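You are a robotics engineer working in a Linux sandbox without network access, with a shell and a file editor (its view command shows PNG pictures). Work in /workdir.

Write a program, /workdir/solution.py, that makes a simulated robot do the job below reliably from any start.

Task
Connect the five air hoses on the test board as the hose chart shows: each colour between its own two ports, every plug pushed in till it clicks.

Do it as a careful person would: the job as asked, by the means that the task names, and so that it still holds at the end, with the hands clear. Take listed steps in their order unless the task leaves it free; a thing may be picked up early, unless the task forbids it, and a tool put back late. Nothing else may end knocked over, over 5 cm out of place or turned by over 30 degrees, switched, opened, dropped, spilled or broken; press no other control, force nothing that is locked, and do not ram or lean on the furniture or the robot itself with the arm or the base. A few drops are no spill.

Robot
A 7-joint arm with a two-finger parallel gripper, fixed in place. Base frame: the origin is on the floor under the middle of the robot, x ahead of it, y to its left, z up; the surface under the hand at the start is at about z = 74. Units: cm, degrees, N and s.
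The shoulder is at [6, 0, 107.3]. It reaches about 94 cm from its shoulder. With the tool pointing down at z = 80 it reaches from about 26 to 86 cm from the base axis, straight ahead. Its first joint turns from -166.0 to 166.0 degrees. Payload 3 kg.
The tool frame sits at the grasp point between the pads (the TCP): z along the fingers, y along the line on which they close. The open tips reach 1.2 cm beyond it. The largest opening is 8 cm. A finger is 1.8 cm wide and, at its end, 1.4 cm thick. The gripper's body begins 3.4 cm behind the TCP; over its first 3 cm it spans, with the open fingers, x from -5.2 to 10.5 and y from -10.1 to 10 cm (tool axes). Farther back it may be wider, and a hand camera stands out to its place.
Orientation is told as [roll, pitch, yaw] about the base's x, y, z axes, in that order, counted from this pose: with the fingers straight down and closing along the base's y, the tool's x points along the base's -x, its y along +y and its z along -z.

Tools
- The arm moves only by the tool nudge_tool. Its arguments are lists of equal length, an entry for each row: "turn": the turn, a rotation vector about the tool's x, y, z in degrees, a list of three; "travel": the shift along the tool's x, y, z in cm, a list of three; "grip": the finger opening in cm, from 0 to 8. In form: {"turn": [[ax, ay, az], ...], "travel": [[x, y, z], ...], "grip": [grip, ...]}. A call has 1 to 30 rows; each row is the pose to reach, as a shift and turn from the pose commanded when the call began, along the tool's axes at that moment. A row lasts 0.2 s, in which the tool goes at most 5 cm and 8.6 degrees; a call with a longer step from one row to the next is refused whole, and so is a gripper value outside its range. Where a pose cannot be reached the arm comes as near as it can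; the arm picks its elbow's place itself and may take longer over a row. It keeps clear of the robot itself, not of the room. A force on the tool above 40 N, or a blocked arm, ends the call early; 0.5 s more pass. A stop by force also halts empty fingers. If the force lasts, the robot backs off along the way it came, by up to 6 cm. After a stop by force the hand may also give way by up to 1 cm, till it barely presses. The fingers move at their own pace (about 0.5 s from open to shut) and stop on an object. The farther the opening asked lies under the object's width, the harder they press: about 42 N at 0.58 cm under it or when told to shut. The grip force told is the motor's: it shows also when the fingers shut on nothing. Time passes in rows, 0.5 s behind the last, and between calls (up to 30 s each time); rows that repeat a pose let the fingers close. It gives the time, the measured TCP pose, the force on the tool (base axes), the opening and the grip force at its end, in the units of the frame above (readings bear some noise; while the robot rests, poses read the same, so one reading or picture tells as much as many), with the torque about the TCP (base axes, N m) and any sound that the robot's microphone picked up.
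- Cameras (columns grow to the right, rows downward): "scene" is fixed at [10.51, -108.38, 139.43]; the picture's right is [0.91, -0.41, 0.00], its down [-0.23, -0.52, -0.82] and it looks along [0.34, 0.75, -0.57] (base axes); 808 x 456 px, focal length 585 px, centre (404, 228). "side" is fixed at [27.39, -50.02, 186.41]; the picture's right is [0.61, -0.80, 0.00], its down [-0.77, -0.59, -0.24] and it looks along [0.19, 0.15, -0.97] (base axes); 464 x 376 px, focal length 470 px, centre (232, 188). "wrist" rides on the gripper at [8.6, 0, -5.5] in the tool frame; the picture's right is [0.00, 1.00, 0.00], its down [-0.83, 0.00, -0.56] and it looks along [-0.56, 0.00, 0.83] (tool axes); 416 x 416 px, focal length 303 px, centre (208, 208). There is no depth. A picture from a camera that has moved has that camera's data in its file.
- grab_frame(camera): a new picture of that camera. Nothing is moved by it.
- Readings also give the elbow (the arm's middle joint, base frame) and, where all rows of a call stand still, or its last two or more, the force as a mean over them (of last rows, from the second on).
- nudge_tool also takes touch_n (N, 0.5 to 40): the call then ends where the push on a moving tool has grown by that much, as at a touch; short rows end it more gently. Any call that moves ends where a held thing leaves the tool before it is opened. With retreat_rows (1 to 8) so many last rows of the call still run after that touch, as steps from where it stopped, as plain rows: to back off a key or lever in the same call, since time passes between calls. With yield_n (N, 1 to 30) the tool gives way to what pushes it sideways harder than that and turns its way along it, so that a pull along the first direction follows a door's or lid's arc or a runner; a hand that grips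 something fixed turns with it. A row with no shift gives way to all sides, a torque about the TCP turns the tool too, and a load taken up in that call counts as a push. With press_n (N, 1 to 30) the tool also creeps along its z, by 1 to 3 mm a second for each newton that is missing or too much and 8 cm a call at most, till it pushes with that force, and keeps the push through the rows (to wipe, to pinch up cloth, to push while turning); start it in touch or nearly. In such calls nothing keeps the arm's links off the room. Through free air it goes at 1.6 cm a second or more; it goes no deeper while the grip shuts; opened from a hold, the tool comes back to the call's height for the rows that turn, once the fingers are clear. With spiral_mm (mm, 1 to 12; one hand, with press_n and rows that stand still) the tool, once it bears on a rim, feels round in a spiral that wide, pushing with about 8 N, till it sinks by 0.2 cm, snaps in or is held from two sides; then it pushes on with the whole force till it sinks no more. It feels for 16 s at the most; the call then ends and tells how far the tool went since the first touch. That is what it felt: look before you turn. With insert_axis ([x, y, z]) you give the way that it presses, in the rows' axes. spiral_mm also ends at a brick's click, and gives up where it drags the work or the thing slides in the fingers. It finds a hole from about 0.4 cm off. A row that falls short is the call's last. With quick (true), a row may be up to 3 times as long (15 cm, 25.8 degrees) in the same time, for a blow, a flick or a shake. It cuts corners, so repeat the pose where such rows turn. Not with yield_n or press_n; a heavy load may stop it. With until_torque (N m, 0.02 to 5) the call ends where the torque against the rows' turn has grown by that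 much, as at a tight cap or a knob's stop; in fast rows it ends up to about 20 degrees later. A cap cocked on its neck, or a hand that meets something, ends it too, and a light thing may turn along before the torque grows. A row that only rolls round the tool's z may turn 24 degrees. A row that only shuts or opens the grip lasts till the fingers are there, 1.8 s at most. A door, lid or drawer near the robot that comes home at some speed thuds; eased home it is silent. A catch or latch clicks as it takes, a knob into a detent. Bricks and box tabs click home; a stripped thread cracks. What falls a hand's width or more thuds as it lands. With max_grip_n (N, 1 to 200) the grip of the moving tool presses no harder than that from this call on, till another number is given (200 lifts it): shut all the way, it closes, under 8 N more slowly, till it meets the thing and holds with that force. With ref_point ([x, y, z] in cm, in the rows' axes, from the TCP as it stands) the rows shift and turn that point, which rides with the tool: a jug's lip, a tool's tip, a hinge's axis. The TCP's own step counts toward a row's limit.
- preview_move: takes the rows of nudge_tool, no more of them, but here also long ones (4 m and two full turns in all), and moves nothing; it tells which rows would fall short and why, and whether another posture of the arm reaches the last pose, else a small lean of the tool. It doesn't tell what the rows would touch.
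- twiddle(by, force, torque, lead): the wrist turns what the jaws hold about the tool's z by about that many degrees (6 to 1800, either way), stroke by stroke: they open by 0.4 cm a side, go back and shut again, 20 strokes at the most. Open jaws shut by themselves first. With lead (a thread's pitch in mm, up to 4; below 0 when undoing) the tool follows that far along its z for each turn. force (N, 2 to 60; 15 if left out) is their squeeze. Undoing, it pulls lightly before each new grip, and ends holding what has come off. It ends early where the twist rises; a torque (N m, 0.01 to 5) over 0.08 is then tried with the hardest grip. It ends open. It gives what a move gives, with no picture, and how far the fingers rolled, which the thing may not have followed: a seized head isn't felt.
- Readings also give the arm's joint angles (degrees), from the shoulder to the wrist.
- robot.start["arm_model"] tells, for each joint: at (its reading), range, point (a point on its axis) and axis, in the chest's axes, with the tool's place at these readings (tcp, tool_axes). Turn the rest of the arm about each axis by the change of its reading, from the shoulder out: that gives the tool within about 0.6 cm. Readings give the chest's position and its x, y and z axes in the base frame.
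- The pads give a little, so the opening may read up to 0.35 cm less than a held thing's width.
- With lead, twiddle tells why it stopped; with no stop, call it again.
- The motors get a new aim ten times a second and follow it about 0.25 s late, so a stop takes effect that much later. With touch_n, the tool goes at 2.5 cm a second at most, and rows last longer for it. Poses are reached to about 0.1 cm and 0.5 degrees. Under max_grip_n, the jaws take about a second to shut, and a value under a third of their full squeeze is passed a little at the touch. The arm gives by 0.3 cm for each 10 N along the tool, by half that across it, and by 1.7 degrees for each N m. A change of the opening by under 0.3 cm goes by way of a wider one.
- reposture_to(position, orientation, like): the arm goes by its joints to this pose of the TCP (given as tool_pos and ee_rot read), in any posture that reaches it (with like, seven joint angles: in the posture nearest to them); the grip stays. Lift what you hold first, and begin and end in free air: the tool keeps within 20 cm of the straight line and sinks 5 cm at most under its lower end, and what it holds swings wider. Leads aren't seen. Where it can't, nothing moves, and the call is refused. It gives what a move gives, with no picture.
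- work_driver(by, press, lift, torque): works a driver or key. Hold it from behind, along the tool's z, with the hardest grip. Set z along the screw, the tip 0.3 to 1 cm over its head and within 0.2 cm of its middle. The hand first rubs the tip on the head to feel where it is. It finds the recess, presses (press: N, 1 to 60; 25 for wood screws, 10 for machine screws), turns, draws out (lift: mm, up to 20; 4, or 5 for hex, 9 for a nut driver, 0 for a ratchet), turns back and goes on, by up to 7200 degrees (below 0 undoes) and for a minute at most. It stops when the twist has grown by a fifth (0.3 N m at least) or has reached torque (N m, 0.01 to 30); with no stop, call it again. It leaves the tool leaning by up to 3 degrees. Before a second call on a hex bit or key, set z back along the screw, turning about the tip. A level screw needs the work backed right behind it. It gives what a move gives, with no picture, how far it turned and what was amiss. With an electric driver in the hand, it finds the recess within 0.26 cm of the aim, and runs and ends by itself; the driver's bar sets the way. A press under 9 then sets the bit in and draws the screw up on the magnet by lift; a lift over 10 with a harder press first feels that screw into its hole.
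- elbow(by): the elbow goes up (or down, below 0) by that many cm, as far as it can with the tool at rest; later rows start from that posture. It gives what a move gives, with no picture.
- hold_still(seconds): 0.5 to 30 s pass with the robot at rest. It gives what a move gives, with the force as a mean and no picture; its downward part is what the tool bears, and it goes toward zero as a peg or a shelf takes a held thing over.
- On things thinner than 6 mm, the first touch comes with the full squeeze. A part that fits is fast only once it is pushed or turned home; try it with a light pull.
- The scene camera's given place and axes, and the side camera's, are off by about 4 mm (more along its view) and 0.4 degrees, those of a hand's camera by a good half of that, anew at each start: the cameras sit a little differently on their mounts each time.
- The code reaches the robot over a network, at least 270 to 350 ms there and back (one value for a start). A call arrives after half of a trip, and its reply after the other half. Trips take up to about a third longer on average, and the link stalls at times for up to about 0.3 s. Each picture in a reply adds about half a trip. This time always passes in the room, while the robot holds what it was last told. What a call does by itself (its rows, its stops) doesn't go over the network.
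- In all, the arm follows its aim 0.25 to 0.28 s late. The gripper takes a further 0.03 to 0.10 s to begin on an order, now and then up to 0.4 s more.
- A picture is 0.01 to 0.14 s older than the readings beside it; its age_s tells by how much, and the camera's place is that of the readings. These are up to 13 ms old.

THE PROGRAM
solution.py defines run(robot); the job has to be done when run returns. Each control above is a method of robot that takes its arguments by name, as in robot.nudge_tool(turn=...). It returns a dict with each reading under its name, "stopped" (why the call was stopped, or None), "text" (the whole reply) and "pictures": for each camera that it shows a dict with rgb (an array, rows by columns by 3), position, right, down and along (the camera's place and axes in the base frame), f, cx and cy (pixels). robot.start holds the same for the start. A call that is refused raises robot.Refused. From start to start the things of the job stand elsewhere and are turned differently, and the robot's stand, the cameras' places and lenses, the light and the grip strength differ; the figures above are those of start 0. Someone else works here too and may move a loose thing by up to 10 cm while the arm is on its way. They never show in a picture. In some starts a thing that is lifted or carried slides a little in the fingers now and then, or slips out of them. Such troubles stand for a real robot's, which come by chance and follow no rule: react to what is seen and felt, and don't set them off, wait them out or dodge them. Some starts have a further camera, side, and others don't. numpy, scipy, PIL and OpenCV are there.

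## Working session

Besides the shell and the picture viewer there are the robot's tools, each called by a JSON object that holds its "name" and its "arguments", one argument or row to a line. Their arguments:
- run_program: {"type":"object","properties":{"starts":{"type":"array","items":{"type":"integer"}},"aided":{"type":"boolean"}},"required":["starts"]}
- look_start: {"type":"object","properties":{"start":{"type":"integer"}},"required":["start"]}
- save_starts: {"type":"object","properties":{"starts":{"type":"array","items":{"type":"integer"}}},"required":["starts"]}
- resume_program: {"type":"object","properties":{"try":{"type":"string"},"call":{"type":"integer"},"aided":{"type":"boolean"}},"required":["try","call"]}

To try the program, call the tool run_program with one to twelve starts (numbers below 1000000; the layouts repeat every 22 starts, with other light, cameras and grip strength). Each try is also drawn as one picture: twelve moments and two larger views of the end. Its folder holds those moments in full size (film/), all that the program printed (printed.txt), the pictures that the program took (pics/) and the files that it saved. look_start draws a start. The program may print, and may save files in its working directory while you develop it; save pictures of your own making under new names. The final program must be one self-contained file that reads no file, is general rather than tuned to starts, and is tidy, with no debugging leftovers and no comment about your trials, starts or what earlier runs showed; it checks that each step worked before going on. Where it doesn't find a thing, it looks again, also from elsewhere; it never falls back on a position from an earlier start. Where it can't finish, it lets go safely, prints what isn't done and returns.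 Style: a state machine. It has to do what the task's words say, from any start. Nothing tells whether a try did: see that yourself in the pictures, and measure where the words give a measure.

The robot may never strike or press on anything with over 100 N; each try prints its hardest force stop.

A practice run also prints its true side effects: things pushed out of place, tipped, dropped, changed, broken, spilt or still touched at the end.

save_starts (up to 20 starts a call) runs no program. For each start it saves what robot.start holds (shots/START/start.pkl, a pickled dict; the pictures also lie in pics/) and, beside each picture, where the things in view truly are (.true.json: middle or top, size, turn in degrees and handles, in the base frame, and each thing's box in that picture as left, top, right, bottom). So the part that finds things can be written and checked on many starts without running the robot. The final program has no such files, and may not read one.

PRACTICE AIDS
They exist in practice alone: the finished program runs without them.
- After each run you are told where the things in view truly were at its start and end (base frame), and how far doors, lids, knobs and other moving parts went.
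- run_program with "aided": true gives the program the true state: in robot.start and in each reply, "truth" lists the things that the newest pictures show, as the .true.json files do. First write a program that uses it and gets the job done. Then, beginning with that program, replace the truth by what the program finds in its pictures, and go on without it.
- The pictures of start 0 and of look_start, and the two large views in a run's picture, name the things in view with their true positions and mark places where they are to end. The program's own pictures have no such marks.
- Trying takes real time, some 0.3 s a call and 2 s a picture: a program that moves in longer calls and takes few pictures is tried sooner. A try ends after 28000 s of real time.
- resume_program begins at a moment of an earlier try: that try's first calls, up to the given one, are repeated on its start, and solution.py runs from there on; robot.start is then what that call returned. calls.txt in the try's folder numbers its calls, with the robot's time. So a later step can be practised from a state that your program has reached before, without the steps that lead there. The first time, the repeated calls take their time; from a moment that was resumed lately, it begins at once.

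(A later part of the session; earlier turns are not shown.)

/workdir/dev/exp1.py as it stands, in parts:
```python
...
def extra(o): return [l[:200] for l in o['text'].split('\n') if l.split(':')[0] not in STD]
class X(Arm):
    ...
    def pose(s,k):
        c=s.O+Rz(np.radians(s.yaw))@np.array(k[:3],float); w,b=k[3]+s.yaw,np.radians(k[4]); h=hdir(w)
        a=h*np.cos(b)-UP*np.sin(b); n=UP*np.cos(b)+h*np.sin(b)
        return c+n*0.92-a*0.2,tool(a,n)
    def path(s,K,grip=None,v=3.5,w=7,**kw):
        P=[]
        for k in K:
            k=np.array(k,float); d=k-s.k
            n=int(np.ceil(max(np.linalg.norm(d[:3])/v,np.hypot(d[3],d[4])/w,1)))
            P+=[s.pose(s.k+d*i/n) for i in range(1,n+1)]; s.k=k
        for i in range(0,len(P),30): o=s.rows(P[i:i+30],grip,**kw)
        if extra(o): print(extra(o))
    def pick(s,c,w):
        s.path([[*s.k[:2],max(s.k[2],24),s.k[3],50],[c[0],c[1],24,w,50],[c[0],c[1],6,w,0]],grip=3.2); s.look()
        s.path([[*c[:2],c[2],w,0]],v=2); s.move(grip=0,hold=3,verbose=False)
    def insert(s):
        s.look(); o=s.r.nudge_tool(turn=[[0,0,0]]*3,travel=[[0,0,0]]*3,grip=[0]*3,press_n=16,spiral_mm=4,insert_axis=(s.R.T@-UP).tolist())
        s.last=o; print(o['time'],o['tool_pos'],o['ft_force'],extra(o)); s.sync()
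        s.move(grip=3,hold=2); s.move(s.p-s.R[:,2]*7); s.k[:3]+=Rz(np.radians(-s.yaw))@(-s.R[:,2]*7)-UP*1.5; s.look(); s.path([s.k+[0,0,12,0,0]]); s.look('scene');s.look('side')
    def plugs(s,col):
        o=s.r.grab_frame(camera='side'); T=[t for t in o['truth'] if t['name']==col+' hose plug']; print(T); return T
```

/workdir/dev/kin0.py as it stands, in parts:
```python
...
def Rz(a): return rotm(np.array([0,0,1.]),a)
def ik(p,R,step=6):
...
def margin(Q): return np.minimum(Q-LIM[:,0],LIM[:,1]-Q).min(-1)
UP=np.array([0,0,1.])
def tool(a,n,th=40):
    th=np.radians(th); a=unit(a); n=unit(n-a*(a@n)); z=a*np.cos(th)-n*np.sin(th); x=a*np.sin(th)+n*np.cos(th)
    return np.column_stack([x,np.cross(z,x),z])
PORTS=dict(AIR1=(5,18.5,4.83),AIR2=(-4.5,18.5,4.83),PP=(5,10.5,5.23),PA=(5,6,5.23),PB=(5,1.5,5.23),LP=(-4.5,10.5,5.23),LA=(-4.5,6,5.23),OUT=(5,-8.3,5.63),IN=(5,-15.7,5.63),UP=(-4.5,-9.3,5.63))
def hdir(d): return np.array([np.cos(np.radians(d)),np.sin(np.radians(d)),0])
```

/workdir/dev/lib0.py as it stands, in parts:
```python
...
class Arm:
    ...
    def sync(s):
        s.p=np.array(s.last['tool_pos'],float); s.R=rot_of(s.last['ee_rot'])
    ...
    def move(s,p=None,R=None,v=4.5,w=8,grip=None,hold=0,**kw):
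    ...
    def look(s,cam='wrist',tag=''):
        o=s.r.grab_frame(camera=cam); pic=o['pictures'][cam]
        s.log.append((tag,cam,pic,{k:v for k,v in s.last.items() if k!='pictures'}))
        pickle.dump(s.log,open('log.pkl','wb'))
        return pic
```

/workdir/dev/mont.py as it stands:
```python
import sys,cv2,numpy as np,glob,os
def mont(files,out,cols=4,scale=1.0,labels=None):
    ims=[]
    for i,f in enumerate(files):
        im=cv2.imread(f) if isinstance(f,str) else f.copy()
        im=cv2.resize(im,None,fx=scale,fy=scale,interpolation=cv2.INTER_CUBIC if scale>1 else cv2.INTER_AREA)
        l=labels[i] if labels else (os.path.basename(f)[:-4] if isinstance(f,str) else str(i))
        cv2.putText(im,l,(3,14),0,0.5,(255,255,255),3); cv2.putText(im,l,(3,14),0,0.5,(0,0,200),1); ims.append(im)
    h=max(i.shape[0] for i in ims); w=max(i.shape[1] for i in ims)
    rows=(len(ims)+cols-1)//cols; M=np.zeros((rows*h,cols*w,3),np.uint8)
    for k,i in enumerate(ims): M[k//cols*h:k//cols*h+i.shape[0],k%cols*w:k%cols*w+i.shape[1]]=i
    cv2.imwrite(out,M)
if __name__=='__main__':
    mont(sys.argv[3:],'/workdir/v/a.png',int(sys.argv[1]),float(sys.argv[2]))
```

```bash
cd /workdir; head -3 runs/008_start0/printed.txt | cut -c1-400
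```

```text
t 0.9 err [ 0.04  0.01 -0.02] [ 0. -0. -0.] F [0.2, 0.3, 0.1] w 7.99 stop None q [-26.8, -40.2, -7.1, 157.4, -5.2, 62.7, -29.9] []
t 6.7 err [ 0.02 -0.11  1.7 ] [ 5.07 -0.56  0.22] F [0.1, 0.1, 0.0] w 3.17 stop stopped in row 22: the force on the tool passed its limit at 40 N (the readings are from after the stop); the commanded pose is now the measured one q [14.1, 36.1, -30.5, 117.5, -51.2, 35.7, -52.8] []
['stops so far: 1, the hardest at 40 N', 'stopped in row 22: the force on the tool passed its limit at 40 N (the readings are from after the stop); the commanded pose is now the measured one']
```

View /workdir/runs/008_start0/film.png

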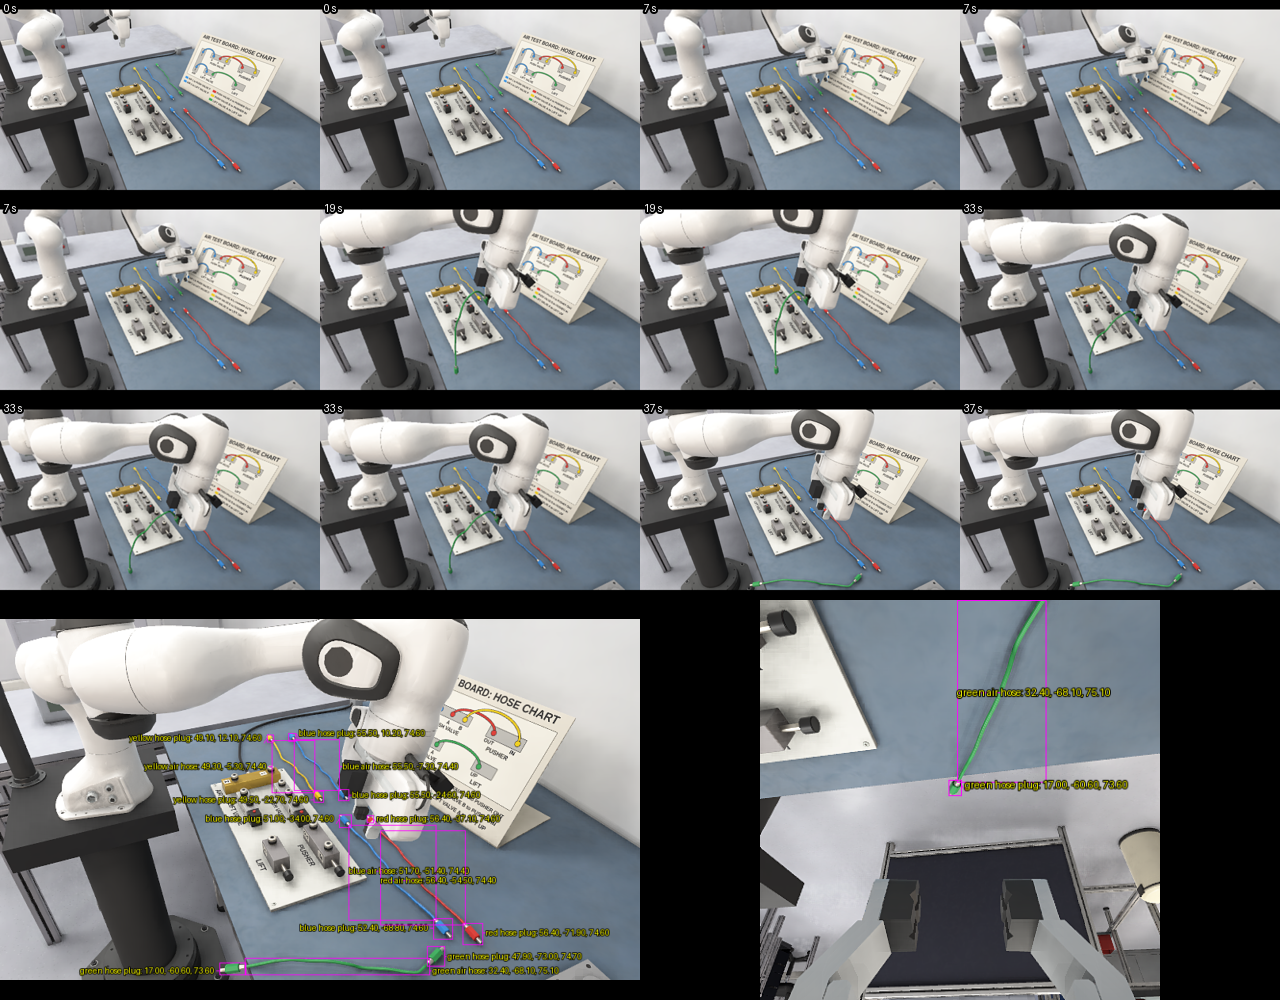

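```bash
cd /workdir
cat > solution.py <<'E'
import sys; sys.path.insert(0,'/workdir/dev')
from exp1 import *
def run(robot):
    A=X(robot); A.k=np.array([-3,11,31,-180,50.]); A.move(*A.pose(A.k))
    A.pick([55.5-36.57,10.2+29.49,0.65],-270)
    P=np.array(PORTS['UP'])
    A.path([[19,35,15,-270,10],[15,20,33,-250,50],[-4.5,-34,33,-60,50],[-4.5,-34,27,-50,60],[-4.5,-22,14,-30,80],[P[0],P[1],P[2]+6,0,90],[P[0],P[1],P[2]+2.7,0,90]])
    A.insert()
    T=[t for t in A.plugs('blue') if t['tilt']>45 and t['centre'][0]<45][0]; c=np.array(T['centre'])-A.O; w=(T['yaw']+90)%180-180
    A.pick(c,w); P2=np.array(PORTS['LA'])
    A.path([[c[0],c[1]+3,6,w,10],[2,-22,14,-70,50],[8,-9,16,-30,60],[2,3,15,0,80],[P2[0],P2[1],P2[2]+6,0,90],[P2[0],P2[1],P2[2]+2.7,0,90]])
    A.insert()
    # blue 2
    A.pick([49.1-36.57,12.1+29.49,0.65],-270)
    P=np.array(PORTS['AIR2'])
    A.path([[13,35,15,-270,10],[13,30,33,-250,50],[0,40,33,-50,50],[-2,45,27,-30,70],[-3,33,14,0,90],[P[0],P[1],P[2]+6,0,90],[P[0],P[1],P[2]+2.7,0,90]])
    A.insert()
    T=[t for t in A.plugs('yellow') if t['tilt']>45][0]; c=np.array(T['centre'])-A.O; w=(T['yaw']+90)%180-360
    A.pick(c,w); P2=np.array(PORTS['LP'])
    A.path([[c[0],c[1]-3,6,w,10],[-6,31,15,-250,50],[-9,20,20,-150,50],[-6,11,17,-50,60],[P2[0],P2[1],P2[2]+6,0,90],[P2[0],P2[1],P2[2]+2.7,0,90]])
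    A.insert()
E
python3 -m pip list 2>/dev/null | head -30
```

```text
(no output)
```

{"name": "run_program", "arguments": {
  "starts": [0],
  "aided": true
}}

```text
start 0: the program crashed; ended at 36 s after 16 calls; force stops 0; side effects: none; picture: runs/009_start0/film.png
truly, at the start (base frame, cm): blue air hose middle [51.7, -51.4, 74.4]; blue hose plug middle [51.0, -34.0, 74.6], turned 2.0 degrees; blue hose plug middle [52.4, -68.8, 74.6], turned 2.0 degrees; blue air hose middle [55.5, -7.2, 74.4]; blue hose plug middle [55.5, 10.2, 74.6], turned 0.0 degrees; blue hose plug middle [55.5, -24.6, 74.6], turned 0.0 degrees; red air hose middle [56.4, -54.5, 74.4]; red hose plug middle [56.4, -37.1, 74.6], turned 0.0 degrees; red hose plug middle [56.4, -71.9, 74.6], turned 0.0 degrees; yellow air hose middle [49.3, -5.3, 74.4]; yellow hose plug middle [49.1, 12.1, 74.6], turned 1.0 degrees; yellow hose plug middle [49.5, -22.7, 74.6], turned 1.0 degrees; green air hose middle [62.4, -5.8, 74.4]; green hose plug middle [63.6, 11.5, 74.6], turned -4.0 degrees; green hose plug middle [61.3, -23.2, 74.6], turned -4.0 degrees
truly, at the end (base frame, cm): blue air hose middle [51.7, -51.4, 74.4]; blue hose plug middle [51.0, -34.0, 74.6], turned 2.0 degrees; blue hose plug middle [52.4, -68.8, 74.6], turned 2.0 degrees; blue air hose middle [22.9, -38.0, 77.3]; blue hose plug middle [32.0, -38.8, 80.8], turned -151.0 degrees; blue hose plug middle [17.2, -37.5, 61.9], turned -166.0 degrees; red air hose middle [56.4, -54.5, 74.4]; red hose plug middle [56.4, -37.1, 74.6], turned 0.0 degrees; red hose plug middle [56.4, -71.9, 74.6], turned 0.0 degrees; yellow air hose middle [49.3, -5.3, 74.4]; yellow hose plug middle [49.1, 12.1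, 74.6], turned 1.0 degrees; yellow hose plug middle [49.5, -22.7, 74.6], turned 1.0 degrees; green air hose middle [62.4, -5.8, 74.4]; green hose plug middle [63.6, 11.5, 74.6], turned -4.0 degrees; green hose plug middle [61.3, -23.2, 74.6], turned -4.0 degrees; hose chart middle [78.9, -33.7, 87.3], turned -74.0 degrees
t 0.9 err [ 0.04  0.01 -0.02] [ 0. -0. -0.] F [0.2, 0.3, 0.1] w 7.99 stop None q [-26.8, -40.2, -7.1, 157.4, -5.2, 62.7, -29.9] []
t 6.5 err [ 0.08 -0.05  0.07] [ 0.2  -0.13  0.15] F [0.0, 0.4, 0.4] w 3.17 stop None q [-45.3, 36.6, 44.3, 131.1, 46.0, 36.3, 42.6] []
t 8.4 err [ 0.04 -0.02 -0.03] [-0.1  -0.06  0.12] F [0.0, 0.4, 4.3] w 3.17 stop None q [-41.9, 45.0, 40.4, 128.0, 44.9, 31.8, 39.2] []
t 17.3 err [-0.    0.03  0.04] [-0.14 -0.02 -0.14] F [0.1, -0.3, -0.3] w 1.37 stop None q [-54.4, 0.6, 0.7, 116.7, -0.1, 62.5, -105.7] []
t 23.1 err [ 0.03 -0.04  0.13] [ 0.   0.2 -0.3] F [-0.5, 0.4, 0.4] w 1.37 stop None q [-54.0, 27.3, 8.5, 120.4, -33.9, 67.9, -202.0] []
29.0 [32.79, -38.78, 80.89] [1.0, -0.3, 0.3] ['the tool went since the first touch: [-0.19, 0.0, -1.06]', 'heard: snap', 'stopped in row 3: it sank and bears again, or is held from two sides; the commanded pose is now the measured one']
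t 30.6 err [ 0.   -0.01  0.  ] [0. 0. 0.] F [-0.3, 0.6, -0.3] w 2.97 stop None q [-53.4, 29.8, 7.9, 119.8, -35.0, 67.2, -200.7] []
t 31.9 err [-0.05 -0.11 -0.05] [0. 0. 0.] F [-0.2, -0.2, -0.7] w 2.97 stop None q [-51.2, 27.9, 10.0, 113.2, -31.3, 75.8, -202.9] []
t 34.0 err [-0.06 -0.05  0.03] [-0.08  0.1  -0.14] F [0.1, 0.1, -0.7] w 2.97 stop None q [-58.1, 16.2, 18.3, 111.3, -28.9, 87.6, -208.6] []
[{'name': 'blue hose plug', 'centre': [51.0, -34.0, 74.6], 'size': [1.5, 1.3, 4.4], 'yaw': 2.0, 'tilt': 90, 'foot_top_z': [73.7, 75.6]}, {'name': 'blue hose plug', 'centre': [52.4, -68.8, 74.6], 'size': [1.5, 1.3, 4.4], 'yaw': 2.0, 'tilt': 90, 'foot_top_z': [73.7, 75.6]}, {'name': 'blue hose plug', 'centre': [32.0, -38.8, 80.8], 'size': [1.5, 1.3, 4.4], 'yaw': -151.0, 'tilt': 1, 'foot_top_z': [78.6, 83.0]}, {'name': 'blue hose plug', 'centre': [17.2, -37.5, 61.9], 'size': [1.5, 1.3, 4.4], 'yaw': -166.0, 'tilt': 5, 'foot_top_z': [59.6, 64.1]}]
Traceback (most recent call last):
  File "solution.py", line 9, in run
    T=[t for t in A.plugs('blue') if t['tilt']>45 and t['centre'][0]<45][0]; c=np.array(T['centre'])-A.O; w=(T['yaw']+90)%180-180
      ~~~~~~~~~~~~~~~~~~~~~~~~~~~~~~~~~~~~~~~~~~~~~~~~~~~~~~~~~~~~~~~~~~^^^
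IndexError: list index out of range
```

View /workdir/runs/009_start0/film.png

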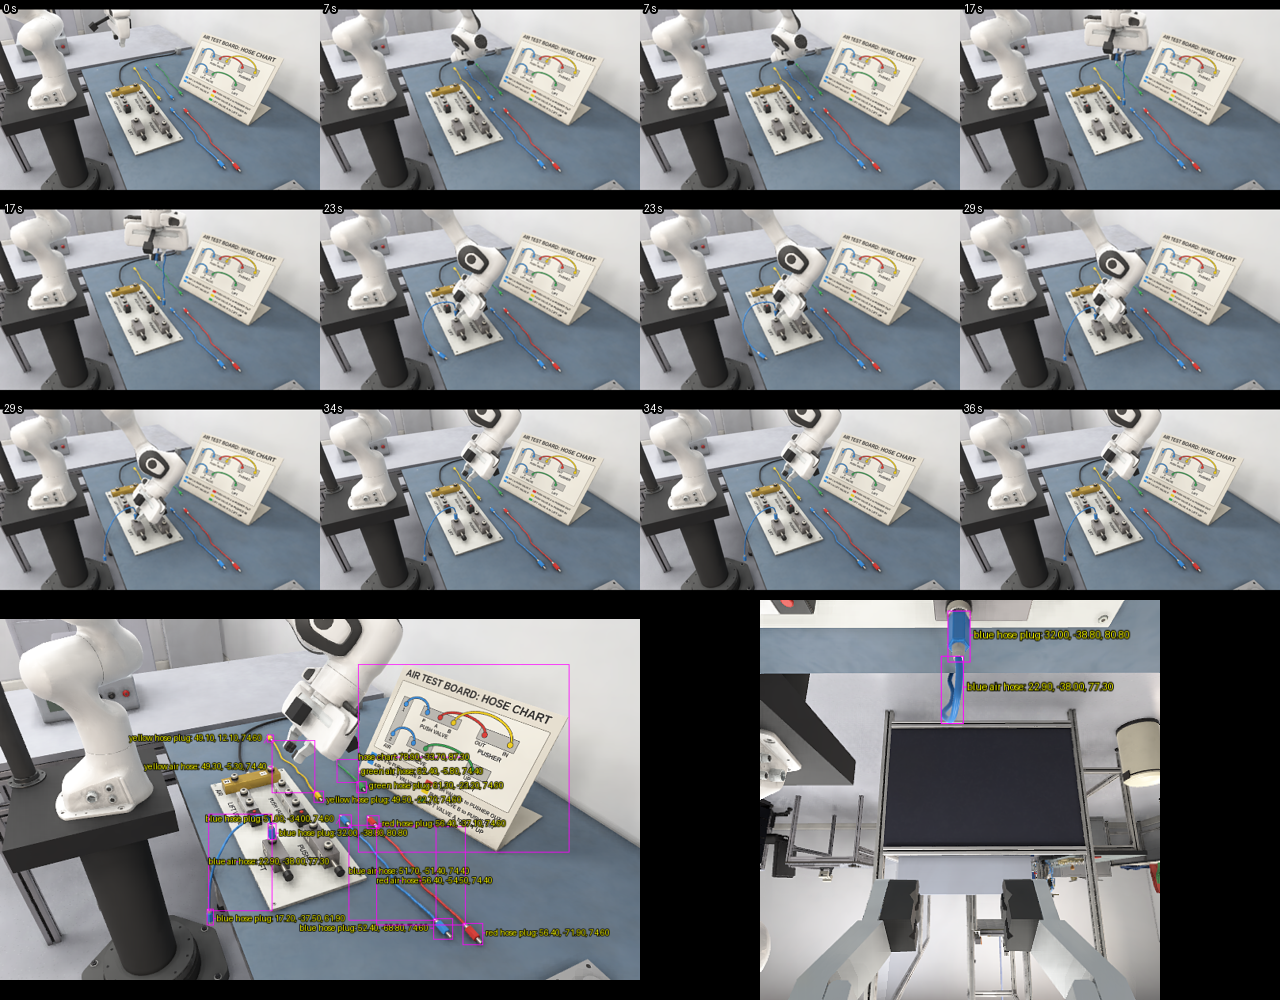

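```bash
cd /workdir
cat > dev/k2.py <<'E'
from kin0 import *
def best(Q):
    if not len(Q): return '   -'
    c=np.minimum(margin(Q),25)-0.1*abs(Q[:,2]); q=Q[c.argmax()]; return '%3d %s'%(margin(q),np.round(q).astype(int))
for (bx,by,yaw) in [(36.5,-37,0),(36.5,-21,0),(27,39,45),(52,16,45),(32,41.5,90)]:
    B=Rz(np.radians(yaw)); o=np.array([bx,by,74])
    print('board',bx,by,yaw)
    for k,h in [('UP',70),('UP',90),('IN',70),('OUT',60),('AIR2',45),('AIR2',-80),('LP',-80),('LA',40),('PB',40)]:
        hv=B@hdir(h); print('  ',k,h,best(ik(o+B@PORTS[k]+UP*1.3+hv*0.95,tool(-UP,hv))))
    for c,w in [((-7,33),100),((-8,41),100),((-8,-32),-100),((-3,-37),-110)]:
        print('   pick',c,w,best(ik(o+B@[*c,1.6],tool(B@hdir(w),UP))))
E
cd dev; python3 k2.py
```

```text
board 36.5 -37 0
   UP 70  30 [ 11  53 -51 139  47  -2  39]
   UP 90  26 [ -16   33  -43  126 -136    5 -183]
   IN 70  26 [ -4  49 -49 120 -20  10  93]
   OUT 60  26 [ 13  51 -55 127  -2  18  93]
   AIR2 45  22 [ -99   46   73  151  -80   85 -183]
   AIR2 -80  28 [ -57   16   11  146   22   55 -165]
   LP -80  40 [ -63   22    9  134   15   62 -165]
   LA 40  26 [ 43  55 -64 147  29  31  93]
   PB 40  26 [ 35  63 -64 127  29  43  93]
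   pick (-7, 33) 100  16 [-34  21   4 157  48  50   3]
   pick (-8, 41) 100  11 [ -8  20  -5 162  69  51  -3]
   pick (-8, -32) -100  46 [ -74   52    3   92 -116   25  -45]
   pick (-3, -37) -110  36 [-60  63 -11  75 -79  26 -63]
board 36.5 -21 0
   UP 70  20 [ 52  63 -58 153  75  14  39]
   UP 90  26 [ 43  55 -55 145 137   3 -45]
   IN 70  33 [ 32  54 -59 140  21  10  75]
   OUT 60  26 [ 45  52 -62 143  16  23  93]
   AIR2 45  17 [  -2   10    9  156  -32   52 -189]
   AIR2 -80  11 [ -46    8   23  162   45   44 -165]
   LP -80  18 [ -49   10   13  156   32   50 -165]
   LA 40  23 [ -94   45   74  151  -73   85 -177]
   PB 40  26 [ -86   57   71  133  -77   95 -183]
   pick (-7, 33) 100  11 [-106   79   44  162  -78   37  105]
   pick (-8, 41) 100  20 [ -51   63   35  145 -136  -12 -171]
   pick (-8, -32) -100  37 [ -60   36   -3  122 -126   33  -21]
   pick (-3, -37) -110  54 [ -76   45   17  110 -109   46  -39]
board 27 39 45
   UP 70  26 [  -2   42   64  137  -66   82 -183]
   UP 90  26 [-25 -73 111 147  53  48  81]
   IN 70  26 [126  73 -69 126  41  57  93]
   OUT 60  26 [   6   55   61  114  -65   93 -183]
   AIR2 45  26 [  86   39   -1  103   -3   78 -183]
   AIR2 -80  35 [  35   29   43  138   71   20 -141]
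   LP -80  30 [  36   20   31  144   71   31 -147]
   LA 40  26 [  67   30    7  120  -11   71 -183]
   PB 40  26 [  47   40   21  103  -24   80 -183]
   pick (-7, 33) 100  53 [ 85  38   6 120 104  37  27]
   pick (-8, 41) 100  55 [ 91  43   8 110 105  32  33]
   pick (-8, -32) -100  28 [ 68  32 -35 146 -76  33 -15]
   pick (-3, -37) -110  41 [ 30  32  -3 132 -74  51 -21]
board 52 16 45
   UP 70  26 [ 84  50 -60 140   6  17  93]
   UP 90  31 [ 85  53 -53 143  53  -1  39]
   IN 70  26 [ 68  54 -53 117   1  26  93]
   OUT 60  26 [ 83  62 -60 117  20  40  93]
   AIR2 45  26 [   7   33   44  130  -47   73 -183]
   AIR2 -80  33 [  38   19   -9  141   50   54 -159]
   LP -80  39 [  23   22   -5  135   40   58 -159]
   LA 40  26 [ -25   48   62  127  -66   87 -183]
   PB 40  20 [ -22   68   68  106  -79  104 -189]
   pick (-7, 33) 100  30 [ 33  28  13 143  69  47  15]
   pick (-8, 41) 100  31 [ 37  29  22 143  80  41  15]
   pick (-8, -32) -100  54 [  8  45 -16 109 -99  28 -33]
   pick (-3, -37) -110  44 [ 10  54 -17  93 -72  33 -51]
board 32 41.5 90
   UP 70  26 [121  48 -59 140  -1  12  93]
   UP 90  25 [117  49 -46 140  63  -7  21]
   IN 70  26 [105  53 -51 117  -5  22  93]
   OUT 60  26 [121  59 -58 119  14  35  93]
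   AIR2 45  26 [  38   33   51  135  -55   73 -183]
   AIR2 -80  32 [  64   19    2  142   41   53 -159]
   LP -80  39 [  52   22    4  134   31   58 -159]
   LA 40  26 [   4   65   74  129  -81  102 -183]
   PB 40  20 [137  74 -68 113  38  64  99]
   pick (-7, 33) 100  28 [ 94  26  -9 146  71  56   9]
   pick (-8, 41) 100  26 [121  27 -22 147  87  60   9]
   pick (-8, -32) -100  53 [  31   46    2  104 -108   34  -39]
   pick (-3, -37) -110  40 [ 54  59 -23  88 -65  27 -57]
```

```bash
cd /workdir; cat > solution.py <<'E'
import sys; sys.path.insert(0,'/workdir/dev')
from exp1 import *
def run(robot):
    A=X(robot); A.k=np.array([-3,11,31,-180,50.]); A.move(*A.pose(A.k))
    A.pick([55.5-36.57,10.2+29.49,0.7],-270)
    P=np.array(PORTS['UP'])
    A.path([[19,35,15,-270,10],[15,20,33,-250,50],[-2,-30,33,-250,50]]); A.look('scene')
    A.path([[-2,-28,28,-260,60],[-3,-18,17,-275,80],[P[0],P[1],P[2]+6,-288,90],[P[0],P[1],P[2]+2.7,-288,90]]); A.look('scene')
    A.insert()
    T=[t for t in A.plugs('blue') if t['tilt']>45 and t['centre'][0]<45][0]; c=np.array(T['centre'])-A.O+[0,0,.1]; w=(T['yaw']+90)%180-180
    A.pick(c,w); P2=np.array(PORTS['LA'])
    A.path([[c[0],c[1]+3,6,w,10],[2,-22,14,-70,50],[8,-9,16,-30,60]]); A.look('scene');A.look('side')
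    A.path([[2,3,15,0,80],[P2[0],P2[1],P2[2]+6,0,90],[P2[0],P2[1],P2[2]+2.7,0,90]])
    A.insert()
E
cat > dev/show.py <<'E'
import sys,glob,cv2,os
from mont import mont
# show.py run cam x0 y0 x1 y1 scale cols [first last]
r=glob.glob('/workdir/runs/%03d_*'%int(sys.argv[1]))[0]; x0,y0,x1,y1=map(int,sys.argv[3:7])
F=sorted(glob.glob(r+'/pics/*_%s.png'%sys.argv[2]))
if len(sys.argv)>9: F=[f for f in F if int(sys.argv[9])<=int(os.path.basename(f).split('_')[0])<=int(sys.argv[10])]
mont([cv2.imread(f)[y0:y1,x0:x1] for f in F],'/workdir/v/%s.png'%sys.argv[2],int(sys.argv[8]),float(sys.argv[7]),[os.path.basename(f)[:-4] for f in F])
E
```

```text
(no output)
```

{"name": "run_program", "arguments": {
  "starts": [0],
  "aided": true
}}

```text
start 0: the program ran to its end; ended at 75 s after 35 calls; force stops 1, the hardest at 40 N; side effects: none; picture: runs/010_start0/film.png
truly, at the start (base frame, cm): blue air hose middle [51.7, -51.4, 74.4]; blue hose plug middle [51.0, -34.0, 74.6], turned 2.0 degrees; blue hose plug middle [52.4, -68.8, 74.6], turned 2.0 degrees; blue air hose middle [55.5, -7.2, 74.4]; blue hose plug middle [55.5, 10.2, 74.6], turned 0.0 degrees; blue hose plug middle [55.5, -24.6, 74.6], turned 0.0 degrees; red air hose middle [56.4, -54.5, 74.4]; red hose plug middle [56.4, -37.1, 74.6], turned 0.0 degrees; red hose plug middle [56.4, -71.9, 74.6], turned 0.0 degrees; yellow air hose middle [49.3, -5.3, 74.4]; yellow hose plug middle [49.1, 12.1, 74.6], turned 1.0 degrees; yellow hose plug middle [49.5, -22.7, 74.6], turned 1.0 degrees; green air hose middle [62.4, -5.8, 74.4]; green hose plug middle [63.6, 11.5, 74.6], turned -4.0 degrees; green hose plug middle [61.3, -23.2, 74.6], turned -4.0 degrees
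truly, at the end (base frame, cm): blue air hose middle [51.7, -51.4, 74.4]; blue hose plug middle [51.0, -34.0, 74.6], turned 2.0 degrees; blue hose plug middle [52.4, -68.8, 74.6], turned 2.0 degrees; blue air hose middle [30.9, -50.9, 81.5]; blue hose plug middle [32.0, -38.8, 80.8], turned -78.0 degrees; blue hose plug middle [31.1, -66.7, 75.0], turned -28.0 degrees; red air hose middle [56.4, -54.5, 74.4]; red hose plug middle [56.4, -37.1, 74.6], turned 0.0 degrees; red hose plug middle [56.4, -71.9, 74.6], turned 0.0 degrees; yellow air hose middle [49.3, -5.3, 74.4]; yellow hose plug middle [49.1, 12.1, 74.6], turned 1.0 degrees; yellow hose plug middle [49.5, -22.7, 74.6], turned 1.0 degrees; green air hose middle [62.4, -5.8, 74.4]; green hose plug middle [63.6, 11.5, 74.6], turned -4.0 degrees; green hose plug middle [61.3, -23.2, 74.6], turned -4.0 degrees; hose chart middle [78.9, -33.7, 87.3], turned -74.0 degrees
 two sides; the commanded pose is now the measured one']
t 30.0 err [0. 0. 0.] [0. 0. 0.] F [-0.3, -0.4, 0.3] w 2.95 stop None q [24.2, 49.0, -56.5, 152.1, 20.1, -6.4, 68.1] []
t 31.2 err [-0.08 -0.01 -0.03] [ 0.07 -0.1   0.07] F [0.6, -0.5, 0.1] w 2.95 stop None q [45.3, 45.8, -70.7, 157.7, 22.6, 3.9, 67.4] []
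t 33.3 err [-0.03  0.02  0.  ] [ 0.17 -0.13 -0.04] F [0.8, 0.0, -0.1] w 2.95 stop None q [68.9, 47.3, -101.6, 158.0, 20.6, 22.8, 57.2] []
[{'name': 'blue hose plug', 'centre': [51.0, -34.0, 74.6], 'size': [1.5, 1.3, 4.4], 'yaw': 2.0, 'tilt': 90, 'foot_top_z': [73.7, 75.6]}, {'name': 'blue hose plug', 'centre': [52.4, -68.8, 74.6], 'size': [1.5, 1.3, 4.4], 'yaw': 2.0, 'tilt': 90, 'foot_top_z': [73.7, 75.6]}, {'name': 'blue hose plug', 'centre': [32.0, -38.8, 80.8], 'size': [1.5, 1.3, 4.4], 'yaw': -78.0, 'tilt': 1, 'foot_top_z': [78.5, 83.0]}, {'name': 'blue hose plug', 'centre': [31.3, -65.6, 75.0], 'size': [1.5, 1.3, 4.4], 'yaw': -32.0, 'tilt': 69, 'foot_top_z': [73.4, 76.7]}]
t 41.6 err [0.12 0.04 0.07] [0.33 0.15 0.1 ] F [-0.4, 0.0, -0.4] w 3.16 stop None q [72.7, -45.6, -126.5, 82.2, -37.3, 71.3, -108.1] []
t 44.0 err [-0.01 -0.04  0.01] [ 0.05 -0.11 -0.12] F [-1.2, 0.0, 0.2] w 3.16 stop None q [86.0, -52.5, -141.5, 99.1, -104.4, 62.1, -52.8] []
t 45.9 err [ 0.09 -0.04  0.03] [-0.12 -0.   -0.12] F [1.0, 0.2, -0.1] w 3.16 stop None q [85.8, -59.9, -140.7, 95.9, -110.3, 64.2, -50.5] []
t 51.7 err [-0.08  0.06 -0.06] [-0.05 -0.09  0.1 ] F [-0.3, -1.3, 0.5] w 0.0 stop None q [68.6, -56.3, -101.6, 114.5, -57.7, 76.6, -157.5] []
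['stops so far: 1, the hardest at 40 N']
t 55.8 err [-0.04 -0.07 -0.04] [ 0.   0.2 -0.1] F [-0.4, 0.1, -1.1] w 0.0 stop None q [75.0, -52.6, -108.1, 134.8, -60.0, 91.7, -166.3] []
['stops so far: 1, the hardest at 40 N']
68.4 [33.86, -23.54, 79.9] [1.9, 0.1, 2.0] ['the tool went since the first touch: [0.85, 0.0, -0.73]', 'stops so far: 1, the hardest at 40 N', 'stopped in row 3: it sank and bears again, or is held from two sides; the commanded pose is now the measured one']
t 70.0 err [-0.01  0.    0.01] [-0.  -0.1 -0.1] F [0.4, 0.1, -0.9] w 3.03 stop None q [79.5, -55.1, -112.1, 132.1, -61.7, 91.7, -165.0] []
t 71.4 err [ 0.02 -0.04  0.11] [-0.  -0.1 -0. ] F [0.1, -0.4, 0.5] w 3.03 stop None q [83.2, -53.4, -107.0, 125.4, -55.2, 97.5, -166.6] []
t 73.6 err [-0.01 -0.08  0.05] [-0.08 -0.2  -0.04] F [-0.5, 0.6, 0.4] w 3.03 stop None q [70.4, -45.5, -88.3, 125.6, -45.3, 106.5, -172.0] []
['stops so far: 1, the hardest at 40 N']
```

```bash
cd /workdir/dev; python3 show.py 10 scene 150 60 600 456 1 3 1 999;  python3 show.py 10 side 60 60 400 376 1.3 3 1 999
```

```text
(no output)
```

View /workdir/v/scene.png

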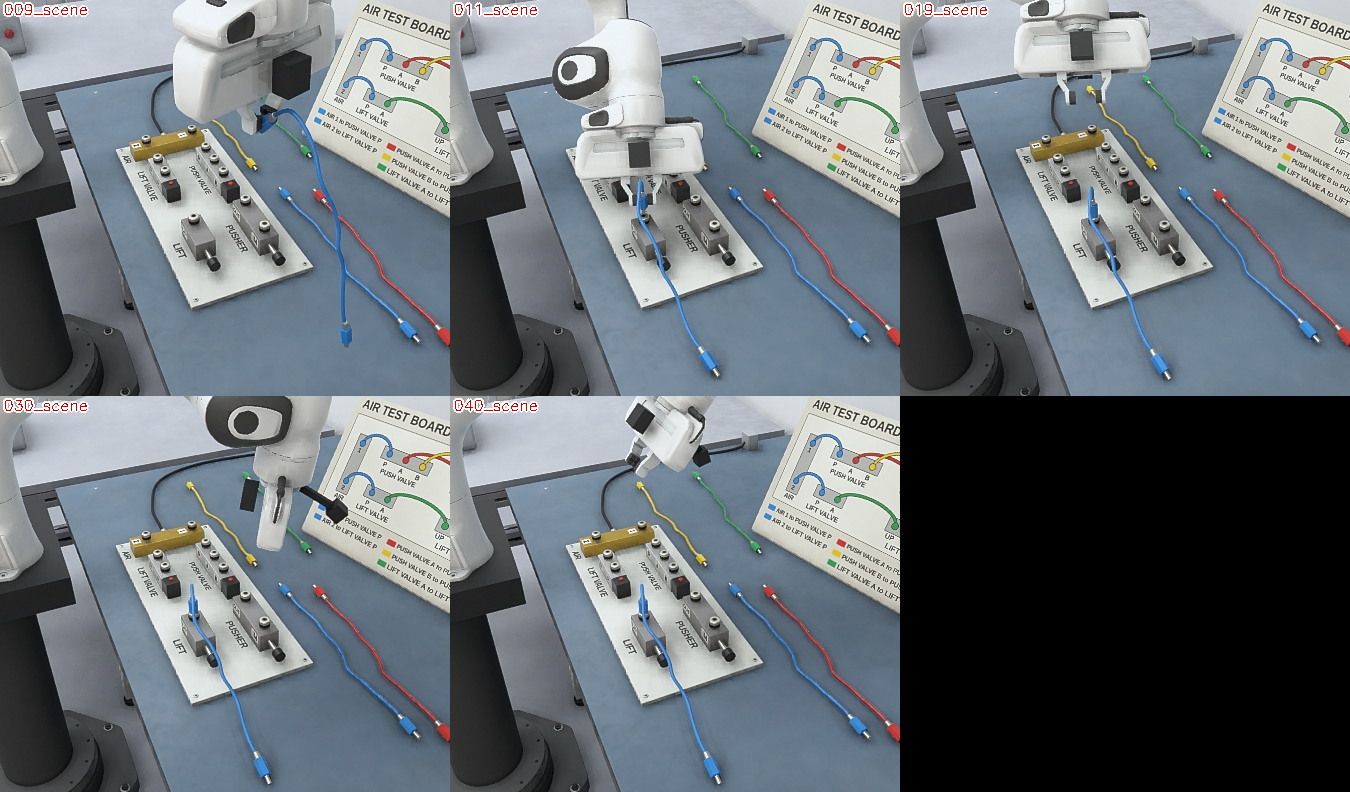

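```bash
cd /workdir/dev; head -9 ../runs/010_start0/printed.txt | cut -c1-330; python3 show.py 10 wrist 0 0 416 416 1 4 1 30
```

```text
t 0.9 err [ 0.04  0.01 -0.02] [ 0. -0. -0.] F [0.2, 0.3, 0.1] w 7.99 stop None q [-26.8, -40.2, -7.1, 157.4, -5.2, 62.7, -29.9] []
t 6.5 err [ 0.08 -0.05  0.07] [ 0.2  -0.13  0.15] F [0.0, 0.4, 0.4] w 3.17 stop None q [-45.3, 36.6, 44.3, 131.1, 46.0, 36.3, 42.6] []
t 8.4 err [ 0.03 -0.02 -0.01] [ 0.   -0.06  0.12] F [-0.3, -0.7, 0.5] w 3.17 stop None q [-42.0, 44.9, 40.5, 128.0, 44.9, 31.9, 39.2] []
t 16.9 err [-0.08  0.06 -0.06] [ 0.22 -0.03  0.1 ] F [0.6, -0.3, -0.3] w 1.37 stop None q [-74.3, 18.7, 11.5, 92.9, -3.9, 68.9, 7.9] []
t 22.3 err [-0.03  0.04  0.  ] [ 0.02  0.07 -0.06] F [-0.2, -0.6, 0.5] w 1.37 stop None q [26.1, 45.9, -59.8, 153.1, 19.0, -4.6, 66.4] []
28.3 [32.3, -37.9, 80.9] [-1.1, 0.4, 1.5] ['the tool went since the first touch: [0.01, 0.03, -0.61]', 'heard: snap', 'stopped in row 3: it sank and bears again, or is held from two sides; the commanded pose is now the measured one']
t 30.0 err [0. 0. 0.] [0. 0. 0.] F [-0.3, -0.4, 0.3] w 2.95 stop None q [24.2, 49.0, -56.5, 152.1, 20.1, -6.4, 68.1] []
t 31.2 err [-0.08 -0.01 -0.03] [ 0.07 -0.1   0.07] F [0.6, -0.5, 0.1] w 2.95 stop None q [45.3, 45.8, -70.7, 157.7, 22.6, 3.9, 67.4] []
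t 33.3 err [-0.03  0.02  0.  ] [ 0.17 -0.13 -0.04] F [0.8, 0.0, -0.1] w 2.95 stop None q [68.9, 47.3, -101.6, 158.0, 20.6, 22.8, 57.2] []
```

View /workdir/v/wrist.png

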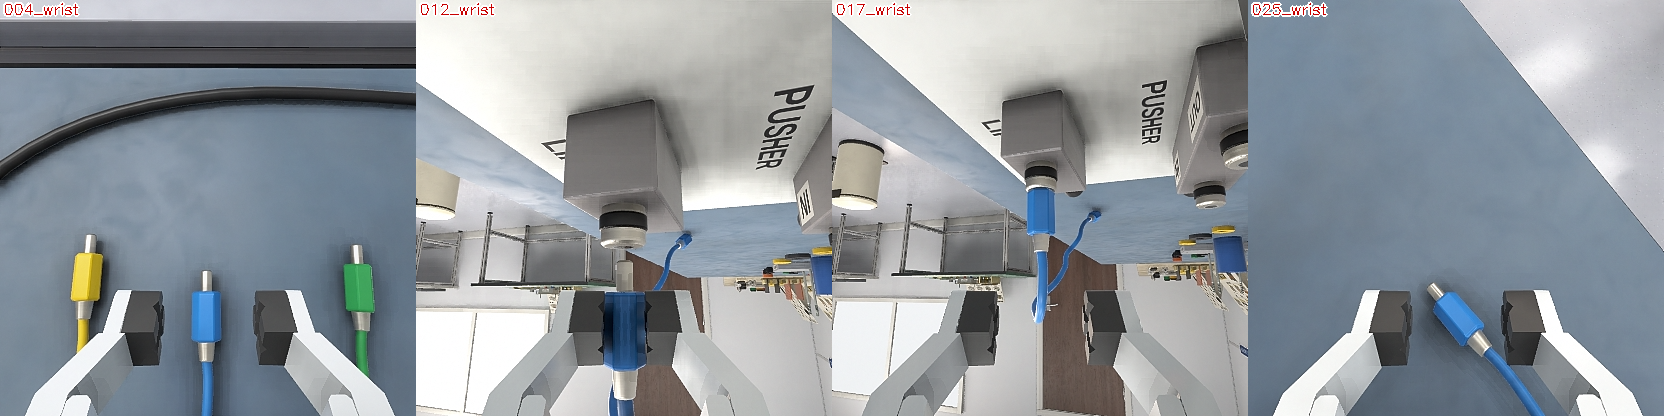

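```bash
cd /workdir; sed -n 17,28p runs/010_start0/calls.txt; ls runs/010_start0/film; python3 dev/mont.py 2 1 runs/010_start0/film/0[5-8]*
```

```text
17 34.1 s grab_frame
18 34.6 s grab_frame
19 41.6 s nudge_tool
20 44.0 s nudge_tool
21 44.4 s grab_frame
22 45.9 s nudge_tool
23 47.3 s nudge_tool
24 51.7 s nudge_tool
25 52.1 s grab_frame
26 52.6 s grab_frame
27 55.8 s nudge_tool
28 56.1 s grab_frame
00_0s.png
01_7s.png
02_17s.png
03_17s.png
04_23s.png
05_28s.png
06_42s.png
07_47s.png
08_52s.png
09_69s.png
10_74s.png
11_75s.png
```

View /workdir/v/a.png

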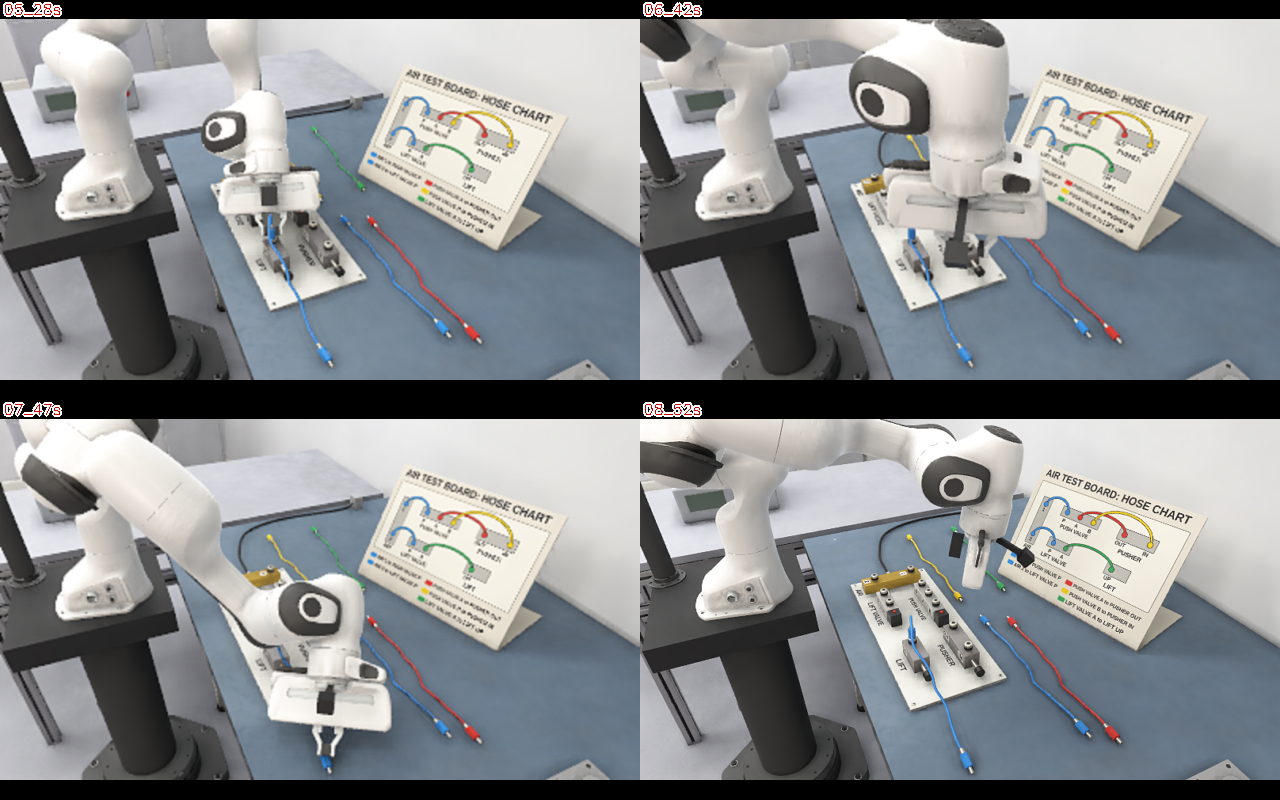

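```bash
cd /workdir
cat >> dev/exp1.py <<'E'
def repost(s,k):
    s.k=np.array(k,float); p,R=s.pose(s.k); Q=ik(p,R); c=np.minimum(margin(Q),30)-0.2*abs(Q[:,2])-0.1*abs(Q[:,4]); q=Q[c.argmax()]
    s.last=s.r.reposture_to(position=p.tolist(),orientation=Rot.from_matrix(R@R0).as_euler('xyz',degrees=True).tolist(),like=q.tolist()); s.sync()
    print('repost',s.last['time'],np.round(q),s.last['joint angles'],np.round(s.p-p,2),extra(s.last)); s.p,s.R=p,R
X.repost=repost
E
cat > solution.py <<'E'
import sys; sys.path.insert(0,'/workdir/dev')
from exp1 import *
def run(robot):
    A=X(robot); A.grip=3.2
    c=np.array([31.3,-65.6,75.05])-A.O; w=-83
    A.repost([c[0],c[1],24,w,40])
    A.path([[c[0],c[1],6,w,21]]); A.look()
    A.path([[*c,w,21]],v=2); A.look(); A.move(grip=0,hold=3); A.look()
    P2=np.array(PORTS['LA'])
    A.path([[c[0],c[1]+3,7,w,25],[2,-22,14,-70,50],[8,-9,16,-30,60]]); A.look('scene');A.look('side')
    print(robot.preview_move(turn=[[0,0,5]],travel=[[0,0,-20]],grip=[0]))
    A.path([[2,3,15,0,80],[P2[0],P2[1],P2[2]+6,0,90],[P2[0],P2[1],P2[2]+2.7,0,90]]);A.look('scene')
    A.insert()
E
```

```text
(no output)
```

{"name": "resume_program", "arguments": {
  "try": "010_start0",
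  "call": 18
}}

```text
start 0: the program ran to its end; ended at 75 s after 21 calls; force stops 1, the hardest at 40 N; side effects: none; picture: runs/011_start0/film.png
truly, at the start (base frame, cm): blue air hose middle [51.7, -51.4, 74.4]; blue hose plug middle [51.0, -34.0, 74.6], turned 2.0 degrees; blue hose plug middle [52.4, -68.8, 74.6], turned 2.0 degrees; blue air hose middle [55.5, -7.2, 74.4]; blue hose plug middle [55.5, 10.2, 74.6], turned 0.0 degrees; blue hose plug middle [55.5, -24.6, 74.6], turned 0.0 degrees; red air hose middle [56.4, -54.5, 74.4]; red hose plug middle [56.4, -37.1, 74.6], turned 0.0 degrees; red hose plug middle [56.4, -71.9, 74.6], turned 0.0 degrees; yellow air hose middle [49.3, -5.3, 74.4]; yellow hose plug middle [49.1, 12.1, 74.6], turned 1.0 degrees; yellow hose plug middle [49.5, -22.7, 74.6], turned 1.0 degrees; green air hose middle [62.4, -5.8, 74.4]; green hose plug middle [63.6, 11.5, 74.6], turned -4.0 degrees; green hose plug middle [61.3, -23.2, 74.6], turned -4.0 degrees
truly, at the end (base frame, cm): blue air hose middle [51.7, -51.4, 74.4]; blue hose plug middle [51.0, -34.0, 74.6], turned 2.0 degrees; blue hose plug middle [52.4, -68.8, 74.6], turned 2.0 degrees; blue air hose middle [31.4, -50.7, 82.1]; blue hose plug middle [32.0, -38.8, 80.8], turned -79.0 degrees; blue hose plug middle [34.0, -65.8, 75.0], turned -24.0 degrees; red air hose middle [56.4, -54.5, 74.4]; red hose plug middle [56.4, -37.1, 74.6], turned 0.0 degrees; red hose plug middle [56.4, -71.9, 74.6], turned 0.0 degrees; yellow air hose middle [49.3, -5.3, 74.4]; yellow hose plug middle [49.1, 12.1, 74.6], turned 1.0 degrees; yellow hose plug middle [49.5, -22.7, 74.6], turned 1.0 degrees; green air hose middle [62.4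, -5.8, 74.4]; green hose plug middle [63.6, 11.5, 74.6], turned -4.0 degrees; green hose plug middle [61.3, -23.2, 74.6], turned -4.0 degrees; hose chart middle [78.9, -33.7, 87.3], turned -74.0 degrees
repost 40.4 [ -65.   27.   -4.   95.   -1.   48. -165.] [-65.1, 27.4, -4.1, 95.4, -0.7, 47.5, -165.1] [-0.02 -0.06  0.02] []
t 42.4 err [-0.01  0.01  0.08] [ 0.09  0.1  -0.15] F [0.0, -0.6, 0.4] w 3.17 stop None q [-57.1, 43.4, -13.0, 108.8, -8.3, 0.9, -153.0] []
t 44.5 err [ 0.18 -0.04  0.92] [ 0.12 -0.16 -0.  ] F [-0.4, 0.2, 2.7] w 3.17 stop stopped in row 3: the force on the tool passed its limit at 40 N (the readings are from after the stop); the commanded pose is now the measured one q [-57.6, 49.1, -12.5, 106.0, -8.7, -2.0, -151.7] []
['stops so far: 1, the hardest at 40 N', 'stopped in row 3: the force on the tool passed its limit at 40 N (the readings are from after the stop); the commanded pose is now the measured one']
t 46.9 err [0.01 0.01 0.  ] [-0.1  -0.01 -0.  ] F [-0.3, -1.2, -0.2] w 0.02 stop None q [-57.6, 49.1, -12.5, 106.0, -8.7, -2.0, -151.7] []
t 50.7 err [-0.04  0.06 -0.14] [-0.39  0.11  0.07] F [0.1, -0.8, 0.2] w 0.02 stop None q [-58.8, 18.7, 15.2, 118.9, -9.5, 53.0, -187.5] []
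['stops so far: 1, the hardest at 40 N']
{'stopped': None, 'text': 'every row is in reach', 'every row is in reach': '', 'pictures': {}}
t 54.8 err [-0.01  0.07 -0.13] [-0.08  0.3  -0.14] F [0.5, 0.6, 0.4] w 0.02 stop None q [-50.0, 17.8, 17.3, 139.0, -28.2, 63.7, -189.9] []
['stops so far: 1, the hardest at 40 N']
68.7 [33.99, -23.4, 79.75] [0.2, 0.5, 1.1] ['the tool went since the first touch: [0.95, 0.08, -0.85]', 'stops so far: 1, the hardest at 40 N', 'stopped in row 3: it sank and bears again, or is held from two sides; the commanded pose is now the measured one']
t 70.4 err [ 0.   -0.01  0.01] [ 0.  -0.1 -0. ] F [0.2, -0.5, 0.0] w 3.0 stop None q [-47.7, 23.4, 16.3, 135.3, -30.6, 64.9, -187.3] []
t 71.6 err [-0.13  0.03  0.13] [ 0.  -0.1 -0. ] F [-0.2, 0.1, -0.1] w 3.0 stop None q [-46.0, 20.5, 18.8, 128.6, -25.7, 73.9, -190.0] []
t 73.9 err [-0.09  0.13  0.13] [-0.31 -0.1   0.16] F [0.2, 0.7, -0.2] w 3.0 stop None q [-47.2, 2.3, 19.8, 129.7, -18.2, 85.0, -199.5] []
['stops so far: 1, the hardest at 40 N']
```

```bash
cd /workdir/dev; python3 show.py 11 scene 150 60 600 456 1 3 21 999;  python3 show.py 11 side 60 60 400 376 1.3 3 21 999; python3 show.py 11 wrist 0 0 416 416 0.8 5 20 999; python3 -c "
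import cv2,numpy as np
I=[cv2.imread('/workdir/v/%s.png'%c) for c in ('scene','side','wrist')]; w=max(i.shape[1] for i in I)
cv2.imwrite('/workdir/v/a.png',np.vstack([np.pad(i,((0,0),(0,w-i.shape[1]),(0,0))) for i in I]))"
```

```text
(no output)
```

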